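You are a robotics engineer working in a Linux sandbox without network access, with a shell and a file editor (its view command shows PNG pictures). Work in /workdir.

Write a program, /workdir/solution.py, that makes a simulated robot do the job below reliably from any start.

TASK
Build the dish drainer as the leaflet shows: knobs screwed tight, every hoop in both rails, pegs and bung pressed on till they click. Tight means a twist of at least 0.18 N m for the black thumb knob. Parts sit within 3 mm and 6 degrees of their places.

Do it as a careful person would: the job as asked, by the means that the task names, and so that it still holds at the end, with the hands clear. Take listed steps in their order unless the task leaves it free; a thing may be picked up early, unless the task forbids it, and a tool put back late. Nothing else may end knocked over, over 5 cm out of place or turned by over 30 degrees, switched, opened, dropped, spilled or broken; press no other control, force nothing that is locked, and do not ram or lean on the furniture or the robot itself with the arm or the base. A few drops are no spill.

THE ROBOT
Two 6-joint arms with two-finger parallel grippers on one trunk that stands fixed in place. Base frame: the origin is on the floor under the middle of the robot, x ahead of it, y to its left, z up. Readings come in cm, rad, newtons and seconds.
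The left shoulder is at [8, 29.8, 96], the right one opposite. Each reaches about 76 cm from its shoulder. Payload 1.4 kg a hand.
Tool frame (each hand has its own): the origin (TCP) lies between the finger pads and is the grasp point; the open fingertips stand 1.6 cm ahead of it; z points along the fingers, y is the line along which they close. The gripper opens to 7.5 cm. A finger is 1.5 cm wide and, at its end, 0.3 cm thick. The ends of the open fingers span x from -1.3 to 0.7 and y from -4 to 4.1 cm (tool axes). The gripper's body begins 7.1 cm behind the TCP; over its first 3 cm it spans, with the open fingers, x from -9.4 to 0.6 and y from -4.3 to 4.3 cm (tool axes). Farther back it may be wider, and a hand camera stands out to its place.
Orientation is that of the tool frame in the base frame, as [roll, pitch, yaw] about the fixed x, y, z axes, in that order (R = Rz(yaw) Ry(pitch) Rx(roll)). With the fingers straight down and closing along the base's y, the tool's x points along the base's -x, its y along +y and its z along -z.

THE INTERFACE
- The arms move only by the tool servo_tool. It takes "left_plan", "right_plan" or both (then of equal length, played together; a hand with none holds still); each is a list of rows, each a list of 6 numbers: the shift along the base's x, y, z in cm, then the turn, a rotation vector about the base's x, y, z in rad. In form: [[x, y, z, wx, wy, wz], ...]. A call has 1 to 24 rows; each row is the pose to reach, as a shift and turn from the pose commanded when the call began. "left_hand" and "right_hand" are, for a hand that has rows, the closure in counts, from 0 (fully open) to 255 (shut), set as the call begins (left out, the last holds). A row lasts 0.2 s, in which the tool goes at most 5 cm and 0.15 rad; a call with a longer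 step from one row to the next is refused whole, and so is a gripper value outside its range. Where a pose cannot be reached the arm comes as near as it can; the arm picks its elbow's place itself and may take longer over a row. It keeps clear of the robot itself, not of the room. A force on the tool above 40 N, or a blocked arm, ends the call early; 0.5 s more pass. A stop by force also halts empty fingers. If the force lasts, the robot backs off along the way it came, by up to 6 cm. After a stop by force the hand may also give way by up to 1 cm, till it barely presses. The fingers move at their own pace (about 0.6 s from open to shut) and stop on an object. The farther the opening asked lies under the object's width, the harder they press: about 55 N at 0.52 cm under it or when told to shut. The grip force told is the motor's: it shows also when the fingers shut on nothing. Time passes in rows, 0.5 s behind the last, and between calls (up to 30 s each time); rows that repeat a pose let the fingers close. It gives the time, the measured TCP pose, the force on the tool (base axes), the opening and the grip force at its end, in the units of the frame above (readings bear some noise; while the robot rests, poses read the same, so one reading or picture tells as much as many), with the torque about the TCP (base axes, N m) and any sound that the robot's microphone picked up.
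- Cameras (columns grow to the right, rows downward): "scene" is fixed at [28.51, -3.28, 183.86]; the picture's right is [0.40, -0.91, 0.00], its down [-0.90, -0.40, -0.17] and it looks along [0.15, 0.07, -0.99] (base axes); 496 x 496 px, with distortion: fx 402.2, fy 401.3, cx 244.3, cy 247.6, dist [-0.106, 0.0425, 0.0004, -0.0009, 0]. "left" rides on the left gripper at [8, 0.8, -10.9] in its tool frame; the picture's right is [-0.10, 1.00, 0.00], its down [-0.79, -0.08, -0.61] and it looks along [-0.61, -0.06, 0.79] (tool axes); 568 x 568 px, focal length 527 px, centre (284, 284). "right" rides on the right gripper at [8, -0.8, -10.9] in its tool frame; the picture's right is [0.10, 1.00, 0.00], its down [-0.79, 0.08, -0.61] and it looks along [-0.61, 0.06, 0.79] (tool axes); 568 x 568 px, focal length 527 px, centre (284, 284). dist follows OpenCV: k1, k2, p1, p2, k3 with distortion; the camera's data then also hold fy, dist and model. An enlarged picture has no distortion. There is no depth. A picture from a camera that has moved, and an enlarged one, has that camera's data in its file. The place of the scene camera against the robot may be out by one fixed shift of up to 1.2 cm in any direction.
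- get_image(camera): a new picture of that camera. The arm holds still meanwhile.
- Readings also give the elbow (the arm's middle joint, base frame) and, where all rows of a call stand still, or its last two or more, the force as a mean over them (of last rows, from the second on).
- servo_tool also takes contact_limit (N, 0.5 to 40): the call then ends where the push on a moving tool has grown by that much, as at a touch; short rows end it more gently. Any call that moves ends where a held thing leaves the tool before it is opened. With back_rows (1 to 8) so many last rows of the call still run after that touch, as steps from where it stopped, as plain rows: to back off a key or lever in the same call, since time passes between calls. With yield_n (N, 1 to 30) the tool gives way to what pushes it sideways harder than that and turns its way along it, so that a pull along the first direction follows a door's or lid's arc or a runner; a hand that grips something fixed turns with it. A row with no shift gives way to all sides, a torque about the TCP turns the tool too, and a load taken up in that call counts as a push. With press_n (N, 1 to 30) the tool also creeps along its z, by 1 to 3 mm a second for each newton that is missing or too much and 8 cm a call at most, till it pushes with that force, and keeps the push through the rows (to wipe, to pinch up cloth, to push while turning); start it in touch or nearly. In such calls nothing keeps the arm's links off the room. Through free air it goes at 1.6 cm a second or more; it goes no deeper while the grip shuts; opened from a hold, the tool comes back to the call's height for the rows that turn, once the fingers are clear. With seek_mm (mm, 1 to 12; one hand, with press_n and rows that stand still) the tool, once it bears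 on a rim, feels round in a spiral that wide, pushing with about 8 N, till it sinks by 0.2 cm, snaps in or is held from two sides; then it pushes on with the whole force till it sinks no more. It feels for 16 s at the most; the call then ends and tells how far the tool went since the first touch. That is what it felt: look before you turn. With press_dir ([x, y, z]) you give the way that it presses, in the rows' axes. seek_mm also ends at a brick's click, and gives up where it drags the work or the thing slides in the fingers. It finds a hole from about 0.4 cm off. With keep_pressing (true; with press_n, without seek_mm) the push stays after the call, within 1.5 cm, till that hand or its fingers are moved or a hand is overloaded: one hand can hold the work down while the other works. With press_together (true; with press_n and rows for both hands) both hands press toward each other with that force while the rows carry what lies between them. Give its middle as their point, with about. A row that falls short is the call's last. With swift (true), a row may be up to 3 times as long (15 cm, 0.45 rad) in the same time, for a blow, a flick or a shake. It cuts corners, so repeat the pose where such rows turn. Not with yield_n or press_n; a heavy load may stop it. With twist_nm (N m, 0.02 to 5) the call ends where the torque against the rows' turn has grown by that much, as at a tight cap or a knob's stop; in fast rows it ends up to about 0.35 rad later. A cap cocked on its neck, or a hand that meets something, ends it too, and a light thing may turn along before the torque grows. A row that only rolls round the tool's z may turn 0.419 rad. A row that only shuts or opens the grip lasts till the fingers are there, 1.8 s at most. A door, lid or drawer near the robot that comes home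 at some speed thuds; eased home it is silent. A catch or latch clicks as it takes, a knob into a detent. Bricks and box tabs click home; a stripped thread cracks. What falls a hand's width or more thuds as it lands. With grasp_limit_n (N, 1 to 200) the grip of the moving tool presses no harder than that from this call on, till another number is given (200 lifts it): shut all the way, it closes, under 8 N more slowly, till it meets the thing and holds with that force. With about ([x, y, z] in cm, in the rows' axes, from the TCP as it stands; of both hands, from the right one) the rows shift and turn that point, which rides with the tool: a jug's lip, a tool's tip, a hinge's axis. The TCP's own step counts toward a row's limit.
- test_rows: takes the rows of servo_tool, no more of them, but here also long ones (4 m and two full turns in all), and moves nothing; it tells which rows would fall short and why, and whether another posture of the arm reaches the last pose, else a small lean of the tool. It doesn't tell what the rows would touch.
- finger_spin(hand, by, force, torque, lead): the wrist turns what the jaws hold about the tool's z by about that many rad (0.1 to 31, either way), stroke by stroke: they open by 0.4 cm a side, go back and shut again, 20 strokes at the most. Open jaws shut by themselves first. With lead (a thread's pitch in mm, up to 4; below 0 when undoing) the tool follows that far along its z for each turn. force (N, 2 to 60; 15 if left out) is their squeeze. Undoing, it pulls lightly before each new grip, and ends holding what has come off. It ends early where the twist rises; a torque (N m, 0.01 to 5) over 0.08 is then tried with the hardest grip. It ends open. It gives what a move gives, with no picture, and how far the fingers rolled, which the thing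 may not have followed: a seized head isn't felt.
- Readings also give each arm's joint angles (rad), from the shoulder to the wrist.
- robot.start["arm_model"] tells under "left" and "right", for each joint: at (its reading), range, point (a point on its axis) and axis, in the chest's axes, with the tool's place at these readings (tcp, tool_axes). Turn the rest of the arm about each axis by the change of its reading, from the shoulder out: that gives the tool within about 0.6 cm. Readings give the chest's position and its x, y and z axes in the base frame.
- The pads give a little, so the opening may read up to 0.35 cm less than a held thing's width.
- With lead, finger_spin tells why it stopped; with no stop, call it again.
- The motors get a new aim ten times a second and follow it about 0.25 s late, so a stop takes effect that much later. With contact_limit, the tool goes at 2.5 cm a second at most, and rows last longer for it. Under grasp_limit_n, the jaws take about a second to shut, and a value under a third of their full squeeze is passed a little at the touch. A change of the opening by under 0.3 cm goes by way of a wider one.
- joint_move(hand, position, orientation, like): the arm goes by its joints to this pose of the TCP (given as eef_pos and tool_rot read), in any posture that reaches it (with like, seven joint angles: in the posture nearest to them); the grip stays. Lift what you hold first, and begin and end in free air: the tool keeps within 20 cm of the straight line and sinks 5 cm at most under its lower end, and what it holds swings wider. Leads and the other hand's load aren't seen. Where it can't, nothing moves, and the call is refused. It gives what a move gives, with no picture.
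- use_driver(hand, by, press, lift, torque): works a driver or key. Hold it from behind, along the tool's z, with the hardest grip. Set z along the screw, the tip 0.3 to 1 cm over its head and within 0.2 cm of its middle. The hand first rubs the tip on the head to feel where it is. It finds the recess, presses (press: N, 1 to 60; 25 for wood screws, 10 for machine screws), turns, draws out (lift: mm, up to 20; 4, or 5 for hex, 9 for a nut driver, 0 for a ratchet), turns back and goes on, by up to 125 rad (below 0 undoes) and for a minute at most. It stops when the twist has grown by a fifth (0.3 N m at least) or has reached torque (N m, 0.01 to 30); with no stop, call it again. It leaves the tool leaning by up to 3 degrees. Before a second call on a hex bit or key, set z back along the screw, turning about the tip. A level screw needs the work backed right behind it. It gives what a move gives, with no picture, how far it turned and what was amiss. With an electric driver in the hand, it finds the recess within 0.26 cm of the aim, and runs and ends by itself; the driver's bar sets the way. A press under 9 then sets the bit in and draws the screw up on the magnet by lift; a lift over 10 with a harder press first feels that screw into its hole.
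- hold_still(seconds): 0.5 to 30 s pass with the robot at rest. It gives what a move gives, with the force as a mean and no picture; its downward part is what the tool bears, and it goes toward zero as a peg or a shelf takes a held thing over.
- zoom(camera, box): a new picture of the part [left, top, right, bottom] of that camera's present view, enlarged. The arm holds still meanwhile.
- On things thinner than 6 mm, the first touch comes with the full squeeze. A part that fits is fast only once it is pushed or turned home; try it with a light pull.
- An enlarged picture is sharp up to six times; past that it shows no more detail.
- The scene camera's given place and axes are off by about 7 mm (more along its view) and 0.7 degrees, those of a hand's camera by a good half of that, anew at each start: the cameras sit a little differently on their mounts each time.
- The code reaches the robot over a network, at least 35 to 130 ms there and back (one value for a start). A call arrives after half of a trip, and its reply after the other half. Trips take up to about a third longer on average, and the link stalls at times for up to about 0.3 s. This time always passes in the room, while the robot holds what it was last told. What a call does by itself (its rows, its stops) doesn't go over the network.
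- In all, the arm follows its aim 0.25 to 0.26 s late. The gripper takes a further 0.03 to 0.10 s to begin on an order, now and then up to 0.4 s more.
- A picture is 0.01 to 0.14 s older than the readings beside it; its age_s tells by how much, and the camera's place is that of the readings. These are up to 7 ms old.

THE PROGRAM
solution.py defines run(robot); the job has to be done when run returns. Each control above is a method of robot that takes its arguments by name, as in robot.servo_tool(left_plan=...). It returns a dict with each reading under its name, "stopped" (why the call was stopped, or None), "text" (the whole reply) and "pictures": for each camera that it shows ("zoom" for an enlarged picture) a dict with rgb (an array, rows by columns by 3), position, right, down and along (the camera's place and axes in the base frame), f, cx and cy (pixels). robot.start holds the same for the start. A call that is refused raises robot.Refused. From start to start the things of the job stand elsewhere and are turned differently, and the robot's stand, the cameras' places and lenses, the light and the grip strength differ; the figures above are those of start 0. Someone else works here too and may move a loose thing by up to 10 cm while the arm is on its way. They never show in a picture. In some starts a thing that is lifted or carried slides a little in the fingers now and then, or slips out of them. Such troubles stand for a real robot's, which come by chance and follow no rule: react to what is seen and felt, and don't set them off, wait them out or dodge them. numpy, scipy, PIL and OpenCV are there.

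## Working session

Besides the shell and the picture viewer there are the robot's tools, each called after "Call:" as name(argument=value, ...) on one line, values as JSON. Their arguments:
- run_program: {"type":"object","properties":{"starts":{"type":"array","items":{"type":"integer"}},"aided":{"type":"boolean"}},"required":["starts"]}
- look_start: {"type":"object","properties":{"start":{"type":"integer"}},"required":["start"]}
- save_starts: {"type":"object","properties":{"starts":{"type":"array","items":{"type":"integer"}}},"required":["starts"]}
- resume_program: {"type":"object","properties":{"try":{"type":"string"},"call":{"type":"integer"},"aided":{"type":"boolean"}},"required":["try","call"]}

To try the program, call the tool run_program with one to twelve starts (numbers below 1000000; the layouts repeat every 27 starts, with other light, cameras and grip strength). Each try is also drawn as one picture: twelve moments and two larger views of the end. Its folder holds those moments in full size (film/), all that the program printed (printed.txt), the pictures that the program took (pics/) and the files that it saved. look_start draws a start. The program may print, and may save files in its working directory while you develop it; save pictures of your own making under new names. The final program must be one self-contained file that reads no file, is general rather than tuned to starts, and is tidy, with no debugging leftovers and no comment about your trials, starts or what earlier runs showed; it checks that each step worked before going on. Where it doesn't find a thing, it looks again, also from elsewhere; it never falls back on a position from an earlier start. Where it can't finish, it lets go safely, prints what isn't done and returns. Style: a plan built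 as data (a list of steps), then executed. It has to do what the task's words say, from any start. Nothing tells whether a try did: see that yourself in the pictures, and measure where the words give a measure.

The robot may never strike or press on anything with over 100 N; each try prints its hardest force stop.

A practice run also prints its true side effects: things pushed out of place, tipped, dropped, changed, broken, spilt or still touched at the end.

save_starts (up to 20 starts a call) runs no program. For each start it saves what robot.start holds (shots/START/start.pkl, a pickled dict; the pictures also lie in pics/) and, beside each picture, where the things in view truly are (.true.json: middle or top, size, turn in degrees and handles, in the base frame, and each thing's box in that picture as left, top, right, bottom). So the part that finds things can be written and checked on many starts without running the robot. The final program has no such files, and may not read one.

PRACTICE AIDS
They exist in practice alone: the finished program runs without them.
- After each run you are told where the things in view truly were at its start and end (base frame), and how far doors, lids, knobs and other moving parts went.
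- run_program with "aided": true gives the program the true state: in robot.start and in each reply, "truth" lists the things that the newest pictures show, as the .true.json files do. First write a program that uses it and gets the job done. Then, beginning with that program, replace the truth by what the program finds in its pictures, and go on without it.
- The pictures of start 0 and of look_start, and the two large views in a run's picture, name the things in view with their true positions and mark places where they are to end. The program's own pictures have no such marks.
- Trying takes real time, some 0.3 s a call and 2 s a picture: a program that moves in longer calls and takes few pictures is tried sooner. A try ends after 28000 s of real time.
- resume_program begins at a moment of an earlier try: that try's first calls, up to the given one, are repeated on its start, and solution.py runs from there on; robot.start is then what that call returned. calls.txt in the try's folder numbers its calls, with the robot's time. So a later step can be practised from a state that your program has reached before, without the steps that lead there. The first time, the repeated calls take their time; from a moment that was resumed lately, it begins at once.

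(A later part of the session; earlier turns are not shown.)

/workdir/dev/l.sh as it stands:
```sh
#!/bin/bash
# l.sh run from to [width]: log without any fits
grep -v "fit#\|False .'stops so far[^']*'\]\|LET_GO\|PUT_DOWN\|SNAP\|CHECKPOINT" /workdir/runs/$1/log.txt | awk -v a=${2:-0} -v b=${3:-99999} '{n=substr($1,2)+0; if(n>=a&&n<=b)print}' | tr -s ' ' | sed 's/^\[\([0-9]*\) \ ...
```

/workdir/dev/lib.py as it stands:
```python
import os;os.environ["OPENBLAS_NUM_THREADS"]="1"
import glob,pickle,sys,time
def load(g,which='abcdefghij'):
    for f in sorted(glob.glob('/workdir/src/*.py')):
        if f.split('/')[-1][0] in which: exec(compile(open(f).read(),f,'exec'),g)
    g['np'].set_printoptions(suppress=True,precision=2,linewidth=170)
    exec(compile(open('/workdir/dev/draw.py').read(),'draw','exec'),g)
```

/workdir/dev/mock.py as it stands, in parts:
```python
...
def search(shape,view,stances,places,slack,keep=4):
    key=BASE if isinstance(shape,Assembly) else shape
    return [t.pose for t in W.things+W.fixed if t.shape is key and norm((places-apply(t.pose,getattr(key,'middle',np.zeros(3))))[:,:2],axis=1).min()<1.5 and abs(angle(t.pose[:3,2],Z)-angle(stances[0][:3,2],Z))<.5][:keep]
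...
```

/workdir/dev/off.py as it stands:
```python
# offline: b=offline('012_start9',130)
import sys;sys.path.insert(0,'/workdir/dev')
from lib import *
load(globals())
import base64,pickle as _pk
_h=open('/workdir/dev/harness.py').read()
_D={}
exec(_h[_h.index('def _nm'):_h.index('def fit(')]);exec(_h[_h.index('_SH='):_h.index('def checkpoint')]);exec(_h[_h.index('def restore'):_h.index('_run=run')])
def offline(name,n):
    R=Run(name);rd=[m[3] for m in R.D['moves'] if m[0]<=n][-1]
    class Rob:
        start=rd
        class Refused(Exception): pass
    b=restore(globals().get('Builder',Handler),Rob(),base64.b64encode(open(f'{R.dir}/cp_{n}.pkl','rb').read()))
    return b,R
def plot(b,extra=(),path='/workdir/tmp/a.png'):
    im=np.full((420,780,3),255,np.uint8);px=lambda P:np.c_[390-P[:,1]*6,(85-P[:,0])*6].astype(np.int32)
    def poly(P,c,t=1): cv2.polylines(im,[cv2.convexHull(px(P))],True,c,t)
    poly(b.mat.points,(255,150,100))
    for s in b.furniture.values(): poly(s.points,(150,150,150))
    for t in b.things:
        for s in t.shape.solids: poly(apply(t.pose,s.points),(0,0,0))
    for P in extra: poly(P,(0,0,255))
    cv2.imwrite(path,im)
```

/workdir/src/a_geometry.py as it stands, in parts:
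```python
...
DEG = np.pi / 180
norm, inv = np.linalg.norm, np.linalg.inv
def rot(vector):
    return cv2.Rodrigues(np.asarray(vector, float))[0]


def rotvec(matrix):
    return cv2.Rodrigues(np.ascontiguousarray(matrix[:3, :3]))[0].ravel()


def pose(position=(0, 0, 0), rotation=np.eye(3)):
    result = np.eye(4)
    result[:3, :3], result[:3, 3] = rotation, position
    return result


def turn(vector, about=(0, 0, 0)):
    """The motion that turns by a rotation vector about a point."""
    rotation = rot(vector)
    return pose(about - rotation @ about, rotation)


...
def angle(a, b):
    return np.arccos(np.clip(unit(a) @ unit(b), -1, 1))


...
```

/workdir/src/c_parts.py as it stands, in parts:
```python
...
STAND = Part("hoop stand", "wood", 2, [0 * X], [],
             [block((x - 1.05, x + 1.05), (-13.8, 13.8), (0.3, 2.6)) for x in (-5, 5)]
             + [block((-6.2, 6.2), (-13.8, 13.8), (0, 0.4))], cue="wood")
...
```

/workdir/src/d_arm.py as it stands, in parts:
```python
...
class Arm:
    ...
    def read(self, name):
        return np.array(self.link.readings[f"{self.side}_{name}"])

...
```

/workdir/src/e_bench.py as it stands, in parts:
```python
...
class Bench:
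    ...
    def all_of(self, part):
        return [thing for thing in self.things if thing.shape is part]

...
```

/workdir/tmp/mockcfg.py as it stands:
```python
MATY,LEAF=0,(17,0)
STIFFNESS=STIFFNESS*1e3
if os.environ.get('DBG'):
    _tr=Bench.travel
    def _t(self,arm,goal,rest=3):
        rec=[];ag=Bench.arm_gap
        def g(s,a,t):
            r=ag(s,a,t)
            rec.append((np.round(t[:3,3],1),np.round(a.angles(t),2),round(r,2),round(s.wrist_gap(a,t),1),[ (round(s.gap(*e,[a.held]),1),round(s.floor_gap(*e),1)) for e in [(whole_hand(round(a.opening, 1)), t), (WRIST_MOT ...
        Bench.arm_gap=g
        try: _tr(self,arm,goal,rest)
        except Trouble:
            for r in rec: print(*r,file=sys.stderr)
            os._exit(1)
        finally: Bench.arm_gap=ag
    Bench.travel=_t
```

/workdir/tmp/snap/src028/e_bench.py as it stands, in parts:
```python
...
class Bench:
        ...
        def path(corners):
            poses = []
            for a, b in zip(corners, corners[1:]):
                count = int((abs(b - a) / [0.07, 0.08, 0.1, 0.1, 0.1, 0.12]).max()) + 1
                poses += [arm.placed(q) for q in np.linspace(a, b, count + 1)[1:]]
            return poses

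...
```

View /workdir/tmp/a.png

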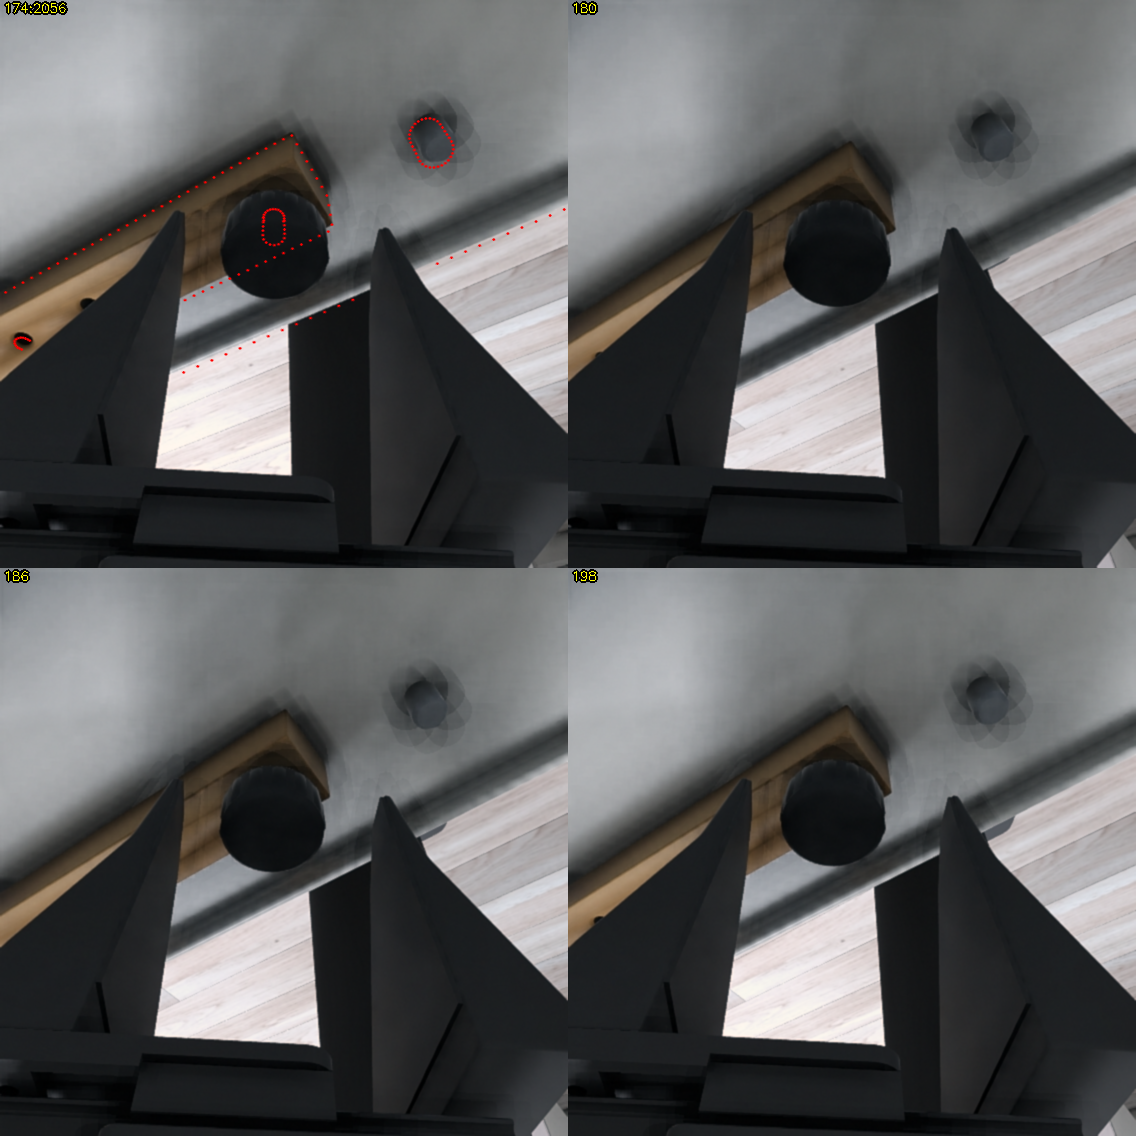

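```bash
cd /workdir && grep -n "=====\|TROUBLE" runs/033_start56/log.txt | tail -20 | cut -c1-150; grep "fit#20[5-6]" runs/033_start56/log.txt | cut -c1-170
```

```text
1:[0 p-1 0s] ===== find the base and the table
24:[7 p2 8s] ===== calibrate the arms
145:[92 p26 209s] ===== find the parts
1138:[137 p49 317s] ===== bring the base within reach
1229:[195 p63 449s] TROUBLE in grasp the knob has moved
1381:[266 p79 610s] ===== mount rail 1
1449:[296 p87 664s] ===== mount rail 2
1532:[325 p95 716s] ===== mount knob 1
1760:[516 p132 1029s] ===== mount knob 2
1933:[621 p152 1251s] ===== mount knob 3
2135:[709 p168 1441s] ===== mount knob 4
2190:[734 p174 1503s] TROUBLE in regrip the base has moved
2250:[755 p180 1544s] TROUBLE in regrip the base has moved
2302:[776 p186 1589s] TROUBLE in regrip the base has moved
2346:[796 p192 1629s] TROUBLE in regrip the base has moved
2398:[817 p198 1675s] TROUBLE in regrip the base has moved
2400:[817 p198 1675s] ===== take the hands away
[95 p28 214s]   fit#205 match bung s=0.84 n=32 at [ 47.07 -32.89  74.59] d=[-0.03  0.16 -0.09 -0.48  0.72  4.53]
[95 p28 214s]   fit#206 match bung s=0.83 n=31 at [ 47.24 -33.91  75.36] d=[ 0.05  0.02 -0.07  3.5   0.41  3.15]
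[811 p197 1662s]   fit#2050 track_base Assembly s=0.68 n=217 at [46.11 -6.28 74.62] d=[ 0.01  0.   -0.04 -0.01 -0.06  0.02]
[811 p197 1662s]   fit#2051 track_base Assembly s=0.68 n=218 at [46.11 -6.27 74.62] d=[ 0.   -0.5  -0.04 -0.04 -0.06  0.01]
[811 p197 1662s]   fit#2052 track_base Assembly s=0.32 n=223 at [46.13 -5.53 74.64] d=[ 0.01 -0.25 -0.01  0.03  0.09 -0.09]
[811 p197 1662s]   fit#2053 track_base Assembly s=0.31 n=222 at [46.15 -5.45 74.63] d=[ 0.01 -0.67 -0.03 -0.1   0.04 -0.26]
[811 p197 1662s]   fit#2054 track_base Assembly s=0.69 n=217 at [46.11 -6.27 74.62] d=[ 0.    0.   -0.    0.   -0.03 -0.  ]
[811 p197 1662s]   fit#2055 match knob s=0.69 n=56 at [ 41.11 -12.04  77.53] d=[ 0.03  0.03  0.01  0.04  0.15 -1.44]
[817 p198 1675s]   fit#2056 track_base Assembly s=0.32 n=110 at [46.02 -6.1  74.66] d=[-0.09  0.18  0.04  0.13  0.1   0.1 ]
[817 p198 1675s]   fit#2057 track_base Assembly s=0.14 n=156 at [45.97 -7.55 74.63] d=[-0.11  0.23  0.01  0.    0.09  0.26]
[817 p198 1675s]   fit#2058 track_base Assembly s=0.12 n=131 at [45.91 -7.13 74.54] d=[-0.18  0.14 -0.07  0.01  0.   -0.04]
[817 p198 1675s]   fit#2059 track_base Assembly s=0.20 n=118 at [45.95 -6.59 74.62] d=[-0.15  0.18  0.01 -0.02  0.17  1.19]
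[817 p198 1675s]   fit#2060 track_base Assembly s=0.34 n=111 at [46.   -6.07 74.64] d=[-0.11  0.2   0.03  0.06  0.12  0.26]
[817 p198 1675s]   fit#2061 track_base Assembly s=0.33 n=111 at [46.   -6.05 74.66] d=[-0.13 -0.28  0.04  0.03  0.12  0.33]
[817 p198 1675s]   fit#2062 track_base Assembly s=0.22 n=102 at [45.98 -5.42 74.63] d=[-0.15 -0.15  0.02 -0.02  0.12  0.6 ]
[817 p198 1675s]   fit#2063 track_base Assembly s=0.17 n=109 at [46.   -5.06 74.61] d=[-0.15 -0.29  0.   -0.03  0.1   0.36]
[817 p198 1675s]   fit#2064 track_base Assembly s=0.33 n=110 at [46.01 -6.07 74.66] d=[0.01 0.01 0.02 0.04 0.09 0.01]
```

```bash
cd /workdir && cat > tmp/tb.py <<'E'
import pickle,glob,numpy as np,collections
best=[];wrong=[]
for d in sorted(glob.glob('runs/033_*')+glob.glob('runs/029_*')):
    D=pickle.load(open(d+'/log.pkl','rb'))
    g=collections.defaultdict(list)
    for f in D['fits']:
        if f['by'] in('track_base',) or (f['by']=='<listcomp>' and f['shape']=='Assembly'): g[f['call']].append(f)
    for c,fs in g.items():
        b=max(fs,key=lambda f:f['support'])
        best.append((b['support'],b['count'],d,c))
        w=[f['support'] for f in fs if np.linalg.norm(f['pose'][:3,3]-b['pose'][:3,3])>0.5]
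        if w: wrong.append((max(w),b['support']))
s=np.array([b[0] for b in best]);print(len(s),np.histogram(s,[0,.2,.25,.3,.35,.4,.45,.5,.6,.7,1]))
for b in sorted(best)[:25]: print(b)
w=np.array(wrong);print(len(w),np.histogram(w[:,0],[0,.2,.25,.3,.35,.4,.45,.5,.6,.7,1]))
E
python tmp/tb.py
```

```text
2493 (array([   5,    2,    0,    5,    1,   10,   27,  334,  863, 1246]), array([0.  , 0.2 , 0.25, 0.3 , 0.35, 0.4 , 0.45, 0.5 , 0.6 , 0.7 , 1.  ]))
(0.0, 6, 'runs/033_start57', 1144)
(0.0, 8, 'runs/029_start57', 1217)
(0.0, 8, 'runs/029_start57', 1333)
(0.0, 9, 'runs/033_start70', 1277)
(0.0, 11, 'runs/029_start57', 1309)
(np.float64(0.22621005733723154), 52, 'runs/029_start59', 313)
(np.float64(0.2291430368410791), 161, 'runs/029_start57', 1251)
(np.float64(0.32731224731925856), 138, 'runs/033_start56', 734)
(np.float64(0.3376323957006837), 107, 'runs/033_start56', 755)
(np.float64(0.33843306310735083), 111, 'runs/033_start56', 817)
(np.float64(0.3405906591757243), 108, 'runs/033_start56', 796)
(np.float64(0.3469994972453359), 107, 'runs/033_start56', 776)
(np.float64(0.3853689748867838), 70, 'runs/029_start57', 1244)
(np.float64(0.4169416845796132), 195, 'runs/033_start57', 727)
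(np.float64(0.42002440013943665), 135, 'runs/033_start89', 634)
(np.float64(0.4327080338568898), 136, 'runs/029_start62', 659)
(np.float64(0.43516366138728785), 147, 'runs/033_start88', 632)
(np.float64(0.44040521067521765), 123, 'runs/033_start89', 670)
(np.float64(0.44158485681377335), 191, 'runs/029_start57', 719)
(np.float64(0.4447424164065234), 150, 'runs/033_start96', 547)
(np.float64(0.4461562737249897), 129, 'runs/033_start89', 687)
(np.float64(0.447681646185358), 123, 'runs/033_start89', 640)
(np.float64(0.4479182220016687), 62, 'runs/029_start57', 1242)
(np.float64(0.45708487190250585), 127, 'runs/033_start89', 658)
(np.float64(0.45748637616944754), 124, 'runs/033_start89', 652)
1371 (array([ 52,  78, 221, 384, 316, 193,  81,  34,  11,   1]), array([0.  , 0.2 , 0.25, 0.3 , 0.35, 0.4 , 0.45, 0.5 , 0.6 , 0.7 , 1.  ]))
```

```bash
cd /workdir && grep -n "=====\|TROUBLE" runs/033_start88/log.txt | tail -14 | cut -c1-150; grep -n "=====\|TROUBLE" runs/033_start86/log.txt | tail -22 | cut -c1-150; dev/l.sh 033_start88 90 150 | head -40
```

```text
1344:[282 p78 627s] ===== mount rail 2
1527:[310 p86 684s] ===== mount knob 1
1724:[397 p102 858s] ===== mount knob 2
1788:[409 p105 894s] TROUBLE in grasp the fingers met something on their way to the knob
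1946:[518 p126 1114s] ===== mount knob 3
2147:[608 p142 1308s] ===== mount knob 4
2353:[694 p158 1488s] ===== mount bung 1
2413:[716 p164 1527s] ===== mount hoop 1
2917:[794 p194 1700s] ===== mount hoop 2
2997:[819 p201 1744s] ===== mount hoop 3
3077:[843 p208 1787s] ===== mount hoop 4
3156:[870 p216 1833s] ===== mount hoop 5
3212:[894 p223 1875s] ===== mount hoop 6
5525:[1078 p307 2404s] ===== take the hands away
1:[0 p-1 0s] ===== find the base and the table
24:[7 p2 8s] ===== calibrate the arms
145:[93 p26 199s] ===== find the parts
921:[140 p48 316s] ===== bring the base within reach
1029:[213 p63 474s] ===== mount rail 1
1190:[244 p71 536s] ===== mount rail 2
1365:[272 p79 593s] ===== mount knob 1
1556:[378 p99 805s] ===== mount knob 2
1678:[482 p119 1010s] ===== mount knob 3
1896:[587 p139 1222s] ===== mount knob 4
2042:[676 p174 1402s] TROUBLE in survey a peg is not to be found
2650:[896 p236 1864s] ===== mount bung 1
2756:[954 p251 1986s] ===== mount hoop 1
2922:[986 p260 2048s] ===== mount hoop 2
3445:[1060 p290 2218s] ===== mount hoop 3
3598:[1090 p299 2279s] ===== mount hoop 4
3723:[1123 p309 2338s] ===== mount hoop 5
4891:[1236 p355 2626s] ===== take the hands away
95 p26 ===== find the parts
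95 p26 SURVEY
104 p34 JM 14.100000000000023 [0. -0.01 0.]
129 p42 EXAMINE peg@[36.14 -39.49 72.52] T1
131 p43 AUDIT sure knob@[29.55 -38.96 72.69] T1
131 p43 EXAMINE peg@[54.08 -33.87 73.44] T1
133 p44 AUDIT sure divider@[43.18 -31.72 73.11] T0
133 p44 AUDIT sure peg@[54.99 -23.65 73.25] T1
133 p44 EXAMINE bung@[27.58 -29.48 73.3] T2
135 p45 AUDIT sure knob@[37.63 -20.35 73.33] T3
135 p45 EXAMINE cup@[63.72 -27.86 72.91] T13
139 p47 EXAMINE knob@[24.76 -21.1 72.71] T20
144 p49 EXAMINE rail@[36.29 11.99 73.27] T1
148 p50 AUDIT sure knob@[25.39 11.89 72.72] T1
148 p50 EXAMINE rail@[30.24 11.99 73.2] T1
150 p51 ===== bring the base within reach
150 p51 EXAMINE rail@[36.45 11.85 73.32] T1
```

```bash
cd /workdir && cat dev/draw.py | head -70; cat dev/mock.py
```

```text
def overlay(view,items,bodies=(),scale=1,crop=False,text=''):
    im=cv2.resize(np.clip(view.rgb,0,255).astype(np.uint8),None,fx=scale,fy=scale,interpolation=cv2.INTER_CUBIC);U=[]
    for shape,T,col in items:
        P,N,c=shape.visible_edges(T,view,bodies);u=(view.project(P)+.5)*scale-.5;U.append(u)
        for a in u: cv2.circle(im,tuple(int(round(x*16)) for x in a),12,col,-1,cv2.LINE_AA,4)
    U=np.vstack(U) if U else []
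    if crop and len(U):
        c=(U.min(0)+U.max(0))/2;r=int(min((U.max(0)-U.min(0)).max()*.6+12,im.shape[0]/2));c=np.clip(c,r,im.shape[0]-r).astype(int)
        im=im[c[1]-r:c[1]+r,c[0]-r:c[0]+r]
    if crop: im=cv2.resize(im,(crop,crop),interpolation=cv2.INTER_AREA)
    im=np.ascontiguousarray(im)
    if text: cv2.putText(im,text,(3,12),0,.42,(0,0,0),3);cv2.putText(im,text,(3,12),0,.42,(255,255,0),1)
    return im
def sheet(ims,cols,path='/workdir/tmp/a.png'):
    ims=list(ims)
    while len(ims)%cols: ims.append(ims[0]*0)
    cv2.imwrite(path,np.vstack([np.hstack(ims[i:i+cols]) for i in range(0,len(ims),cols)])[...,::-1])
class Run:
    balance=1.
    def __init__(s,name):
        s.dir=sorted(glob.glob(f'/workdir/runs/{name}'))[-1];s.D=pickle.load(open(s.dir+'/log.pkl','rb'))
        s.files=sorted([f for f in glob.glob(s.dir+'/pics/*.png') if not f.split('/')[-1].startswith('000_')],key=lambda f:int(f.split('/')[-1].split('_')[0]))
        s.views=s.D['views'];s.fits=s.D['fits']
    def view(s,k):
        v=s.views[k]
        return View(dict(v,rgb=cv2.imread(s.files[v['n']])[...,::-1]),v['camera'],[(Solid(p),T,m) for p,T,m in v['hidden']],v.get('balance',s.balance))
    def pic(s,n): return s.view(max(k for k,v in enumerate(s.views) if v['n']==n))
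def six(v): return np.asarray(v)*[1,1,1,57.3,57.3,57.3]
# python dev/mock.py layout[:seed] ...   offline check of the planning logic with oracle vision
import os;os.environ["OPENBLAS_NUM_THREADS"]="1"
import sys,glob,pickle,json,time
MOCK=True
for f in sorted(glob.glob('/workdir/src/*.py')): exec(compile(open(f).read(),f,'exec'))
cv2.setNumThreads(1)
W=None
def fit(shape,guess,views,spread,bodies=(),frame=None):
    key=BASE if isinstance(shape,Assembly) else shape
    sp=np.array(spread,float);best=None
    for t in W.things+W.fixed:
        if t.shape is key:
            mid=getattr(key,'middle',np.zeros(3))
            if norm(apply(t.pose,mid)-apply(guess,mid))>3*sp[:3].max()+.25: continue
            if getattr(key,'turns',0)==ROUND: T=pose(t.pose[:3,3],rot(swing(guess[:3,2],t.pose[:3,2]))@guess[:3,:3])
            else: T=min(key.alike(t.pose) if isinstance(key,Part) else [t.pose],key=lambda T:norm(change(T,guess)[3:]))
            if norm(change(T,guess)[3:])<(3*sp[3:].max()+2)*DEG and angle(T[:3,2],guess[:3,2])<(3*sp[3:5].max()+3+(0 if abs(T[2,2])>.9 else 3*sp[5]))*DEG: best=T
    if best is None: return Fit(guess,np.eye(6),.1,50)
    n=len(shape.visible_edges(best,views[0],bodies)[0])
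    return Fit(best,np.eye(6),.85 if n>=12 else 0,n)
def search(shape,view,stances,places,slack,keep=4):
    key=BASE if isinstance(shape,Assembly) else shape
    return [t.pose for t in W.things+W.fixed if t.shape is key and norm((places-apply(t.pose,getattr(key,'middle',np.zeros(3))))[:,:2],axis=1).min()<1.5 and abs(angle(t.pose[:3,2],Z)-angle(stances[0][:3,2],Z))<.5][:keep]
View.has_colour=lambda s,n,p:s.shows(p,0)
View.whitening=lambda s,p:np.ones(3)
Bench.calibrate=lambda s,a:None
class World:
    class Refused(Exception): pass
    def __init__(s,layout,seed):
        rng=s.rng=np.random.default_rng(seed*100+layout)
        s.start=pickle.load(open(f'/workdir/shots/{layout}/start.pkl','rb'));s.t=0;s.hits={}
        T=json.load(open(f'/workdir/shots/{layout}/pics/000_scene.true.json'))['things']
        b=s.b=Handler(s);c=T[0]['centre']
        b.base=Thing(BASE,pose((*c[:2],74.7),rot(Z*(T[0]['yaw']+90)*DEG)));b.things=s.things=[b.base];b.table=74.
        mat=pose((c[0]-6,c[1]+MATY,74.7));b.mat=Solid(apply(mat,MAT.solids[0].points))
        s.fixed=[Thing(MAT,mat),Thing(LEAFLET,pose((c[0]+LEAF[0],c[1]+LEAF[1],74)))]
        b.furniture['leaflet']=Solid(apply(s.fixed[1].pose,LEAFLET.solids[0].points))
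        st=Thing(STAND,pose((c[0]-5.7,c[1]+31,74.7),rot(Z*90*DEG)));s.things+=[st]+[Thing(HOOP,st.pose@k) for k in STAND_SLOTS]
        N={'beech rail':RAIL,'cutlery cup':CUP,'cutlery divider':DIVIDER,'black thumb knob':KNOB,'glass peg':PEG}
        for t in T[1:]:
            p=N.get(t['name'])
            if not p: continue
            tilt=t['tilt'];yaw=t['yaw'] if p is RAIL else rng.uniform(0,360)
            if 5<tilt<40 and p is not RAIL:
                d=(np.array(t['centre'])-mat[:3,3])[:2];k=np.argmax(abs(d)-[18.1,41.1]);yaw=[0,90][k]+180*(d[k]<0)
            R=rot(Z*yaw*DEG)@(p.rests[1][:3,:3] if p is DIVIDER and tilt>60 else rot((X if p is RAIL else Y)*tilt*DEG))
            P=pose((*t['centre'][:2],0))@p.standing(R);s.things.append(Thing(p,raised(P,-b.floor_gap(p,P))))
        for p in(PEG,PEG,BUNG):
            while 1:
                at=np.array([c[0]+rng.uniform(-26,17),c[1]+rng.uniform(-52,-15),0]);k=0 if rng.random()<.7 else rng.integers(1,len(p.rests))
                P=pose(b.on_ground(at[None])[0],rot(Z*rng.uniform(0,7)))@p.rests[k]
                if b.gap(p,P)>2.2 and abs(b.floor_gap(p,P))<.01 and P[2,3]-p.rests[k][2,3]<75: s.things.append(Thing(p,P));break
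        s.A={a.side:a for a in b.arms};s.open={k:7.5 for k in s.A};s.held={k:None for k in s.A}
    def pic(s,camera):
        p=dict(s.start['pictures'][camera])
        if camera!='scene':
            C=s.A[camera].order@s.A[camera].given_mount;p.update(position=C[:3,3],right=C[:3,0],down=C[:3,1],along=C[:3,2])
        return p
    def get_image(s,camera): s.t+=1;return dict(text='',stopped=None,pictures={camera:s.pic(camera)})
    def zoom(s,camera,box):
        p=s.pic(camera);k=len(p['rgb'])/(box[2]-box[0]);p.update(f=p['f']*k,cx=(p['cx']-box[0])*k,cy=(p['cy']-box[1])*k);s.t+=1
        return dict(text='',stopped=None,pictures={'zoom':p})
    def seat(s,t):
        for S in SEATS:
            if S.part is t.shape:
                r=inv(s.b.base.pose@S.pose)@t.pose
                if norm(r[:2,3])<.4 and r[2,3]<S.entry+.5: return S,r[2,3]
        return None,0
    def joint_move(s,**k): return s.servo_tool()
    def servo_tool(s,**k):
        r=dict(text='',stopped=None,heard='');tq=0
        for side,a in s.A.items():
            rows=k.get(side+'_plan')
            if not rows: continue
            assert 1<=len(rows)<=24
            s.t+=.2*len(rows)+.7;h=k.get(side+'_hand')
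            if h is not None:
                want=7.5*(1-h/255);H=s.held[side]
                if H and want>s.open[side]:
                    t=H[0];s.held[side]=None;S,z=s.seat(t)
                    if S:
                        t.mounted=True
                        if t.shape is KNOB: t.h=getattr(t,'h',.58)
                        t.pose=raised(t.pose,max(getattr(t,'h',0),0)-z)
                    elif t.shape is not BASE:
                        up=t.pose[2,:3];p=t.shape
                        best=min((A for rest in p.rests for A in p.alike(rest)),key=lambda A:angle(A[2,:3],up))
                        P=turn(swing(t.pose[:3,:3]@best[2,:3],Z),t.middle)@t.pose;g=s.b.floor_gap(p,P);t.pose=raised(P,-g)
                        if abs(g)>.7: say('MOCK drop',p.name,g)
                if not s.held[side]:
                    for t in s.things if want<s.open[side] else []:
                        if norm(t.pose[:3,3]-a.order[:3,3])>t.shape.radius+2: continue
                        L=np.array([(0,y,z) for y in np.arange(-s.open[side]/2,s.open[side]/2,.02) for z in np.arange(-.5,1.6,.1)]);Q=apply(inv(t.pose)@a.order,L)
                        ins=np.min([q.distance(Q) for q in t.shape.solids],0)<0
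                        if ins.any() and np.ptp(L[ins,1])>want: want=np.ptp(L[ins,1])-.03;s.held[side]=(t,inv(a.order)@t.pose)
                    s.open[side]=want
            o=a.order;prev=np.zeros(6);lim=3 if k.get('swift') else 1
            for row in rows:
                row=np.array(row);T=changed(o,row);d=change(a.order,T)
                assert norm(d[:3])<=5*lim and norm(d[3:])<=.15*lim+1e-6
                q=a.chain.angles(T)
                if norm(change(a.chain.tool(q),T))>.1 or a.chain.room(q)<0: r['text']='falls short';break
                a.order=T;H=s.held[side]
                if H:
                    t=H[0]
                    if t.shape is BASE: s.b.shift_base(T@H[1]);s.b.level_base()
                    elif t.mounted and t.shape is KNOB:
                        t.h+=d[5]/2/np.pi*.1;tq=.09+max(-t.h,0)*20*np.pi*.6
                        if tq>.09+k.get('twist_nm',9): r['stopped']='twist';break
                    else: t.pose=T@H[1]
                if norm(d)>1e-3:
                    hand=whole_hand(round(s.open[side],1));ig=[H[0]] if H else []
                    g=min(s.b.gap(hand,T,ig,.3),s.b.floor_gap(hand,T)+.25,s.b.gap(WRIST_MOTORS,a.chain.frames(q)[3],ig,.3))
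                    if g<0 and not(H and H[0].shape is BASE): say('MOCK HIT',side,round(g,2),T[:3,3]);s.hits[_D['calls']]=g
            if 'press_n' in k and s.held[side]:
                t=s.held[side][0];S,z=s.seat(t)
                if S:
                    a.order=raised(a.order,-z);t.pose=raised(t.pose,-z)
                    if S.fasten=='click': r['heard']='snap'
        for side,a in s.A.items():
            r.update({side+'_'+n:v for n,v in dict(eef_pos=a.order[:3,3],tool_rot=Rotation.from_matrix(a.order[:3,:3]).as_euler('xyz'),gripper_width=s.open[side],grasp_force=50*bool(s.held[side] or s.open[side]<.1),torque=[0,0,tq],contact_force=[0,0,0],**{'joint angles':[0]*7}).items()})
        return dict(r,time_s=s.t,**{k+'_joint angles':[0]*7 for k in s.A})
def _survey(b,near=None):
    b.call_on(None)
    for t in W.things[1:]:
        if not any(u.shape is t.shape and norm(u.middle-t.middle)<1.5 for u in b.things[1:]): b.things.append(Thing(t.shape,t.pose))
MATY,LEAF=0,(21,0)
exec(open('/workdir/tmp/mockcfg.py').read())
if not os.environ.get('SURVEY'): Bench.survey=_survey
if not os.environ.get('SCREW'):
    def _screw(b,arm,seat):
        W.rows.append(len(b.present_stroke(arm,seat)));W.held[arm.side][0].h=0
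    Builder.screw=_screw
def one(a):
    global W
    lay,seed=(list(map(int,a.split(':')))+[0])[:2]
    d=f'/workdir/tmp/mock/{lay}_{seed}';os.makedirs(d,exist_ok=True);os.chdir(d)
    exec(open('/workdir/dev/harness.py').read(),globals());W=World(lay,seed);W.rows=[];t=time.time()
    _A=Builder.recover
    def _r(b):
        W.rec=getattr(W,'rec',0)+1
        if W.rec>2: raise Trouble('')
        _A(b)
    Builder.recover=_r
    say('THINGS',*[_fmt(t) for t in W.things if t.shape in(PEG,BUNG)])
    import io,contextlib,traceback;o=io.StringIO()
    with contextlib.redirect_stdout(o):
        try: _run(W)
        except Exception: traceback.print_exc(file=o,limit=-3)
    _o=open('/workdir/dev/off.py').read();exec(_o[_o.index('def plot'):],globals());plot(W.b,path=d+'/end.png')
    log=open('log.txt').read();L=o.getvalue().strip().split('\n');L=[l[:110].split(',')[0] for i,l in enumerate(L) if l not in L[:i]]
    print(a,f"sim {W.t:.0f} cpu {time.time()-t:.0f} puts {log.count('PUT_DOWN')} hits {list(W.hits)[:5]} base {W.b.base.pose[:2,3]} rows {W.rows}",' | '.join(L),flush=True)
if __name__=='__main__':
    from multiprocessing import Pool
    Pool(2,maxtasksperchild=1).map(one,sys.argv[1:],1)
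```

```bash
cd /workdir && cat dev/things.py; cat > tmp/st.py <<'E'
exec(open('/workdir/dev/off.py').read())
import re,os
for d in sorted(glob.glob('runs/033_*')+glob.glob('runs/029_*')):
    name=os.path.basename(d);log=open(d+'/log.txt').read()
    m=re.search(r'CHECKPOINT (\d+) find the parts',log)
    if not m: continue
    b,R=offline(name,int(m.group(1)))
    T=R.D['truth'][0][2];T=T['things'] if isinstance(T,dict) else T
    base=[t for t in T if 'base' in t['name']][0];H=np.array([t['centre'] for t in T if 'hoop' in t['name']])
    tb=pose((*base['centre'][:2],74.7),rot(Z*(base['yaw']+90)*DEG))
    if norm(rotvec(inv(tb)@b.base.pose))>2: tb=tb@turn(Z*np.pi)
    S=tb@inv(b.base.pose)@b.all_of(STAND)[0].pose
    print(name,len(H),(S[:3,3]-np.r_[H.mean(0)[:2],74.7]).round(2),'tilt',round(angle(S[:3,2],Z)/DEG,1),'yaw',round(math.atan2(S[1,1],S[0,1])/DEG,1))
E
python tmp/st.py
```

```text
exec(open('/workdir/dev/off.py').read())
b,R=offline(sys.argv[1],int(sys.argv[2]))
for t in b.things:
    if t.shape is not HOOP: print(_nm(t.shape),(t.pose[:3,3] if t is b.base else t.middle).round(1),f"T{angle(t.pose[:3,2],Z)/DEG:.0f}",'M'*t.mounted,end='; ')
plot(b)
029_start55 6 [ 0.09  0.29 -0.06] tilt 0.2 yaw 179.9
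029_start56 6 [-0.29 -0.17 -0.17] tilt 1.7 yaw -179.9
029_start57 6 [ 0.54 -0.18 -0.13] tilt 4.6 yaw 179.4
029_start59 6 [ 0.08 -0.01 -0.27] tilt 3.6 yaw 179.2
029_start60 6 [ 0.34  0.19 -0.1 ] tilt 0.6 yaw -179.9
029_start61 6 [-0.01  0.18 -0.15] tilt 0.7 yaw -179.6
029_start62 6 [-0.03 -0.02  0.02] tilt 0.7 yaw -179.4
029_start64 6 [-0.   -0.15  0.22] tilt 1.3 yaw 179.3
029_start65 6 [ 0.17  0.26 -0.03] tilt 0.5 yaw -179.8
029_start67 6 [ 0.46  0.47 -0.14] tilt 2.9 yaw -179.1
029_start69 6 [-0.05  0.16 -0.37] tilt 1.2 yaw -179.8
033_start108 6 [0.06 0.1  0.06] tilt 2.2 yaw -179.2
033_start109 6 [-0.09  0.23  0.33] tilt 2.6 yaw -179.6
033_start56 6 [-0.18  0.04  0.12] tilt 4.3 yaw -179.6
033_start57 6 [ 0.22 -0.    0.12] tilt 3.8 yaw -179.9
033_start70 6 [-0.13  0.13  0.09] tilt 1.3 yaw -179.9
033_start86 6 [ 2.14 -0.01 -0.05] tilt 3.0 yaw 180.0
033_start88 6 [-4.05  0.14 -0.13] tilt 1.3 yaw -179.6
033_start89 6 [ 0.14 -0.05  0.18] tilt 0.2 yaw -179.0
033_start91 6 [0.31 0.02 0.03] tilt 0.5 yaw 180.0
033_start92 6 [-0.08 -0.28 -0.04] tilt 4.1 yaw -179.9
033_start94 6 [-0.05  0.22 -0.03] tilt 0.7 yaw -179.4
033_start96 6 [-0.05  0.22 -0.16] tilt 0.3 yaw -179.8
```

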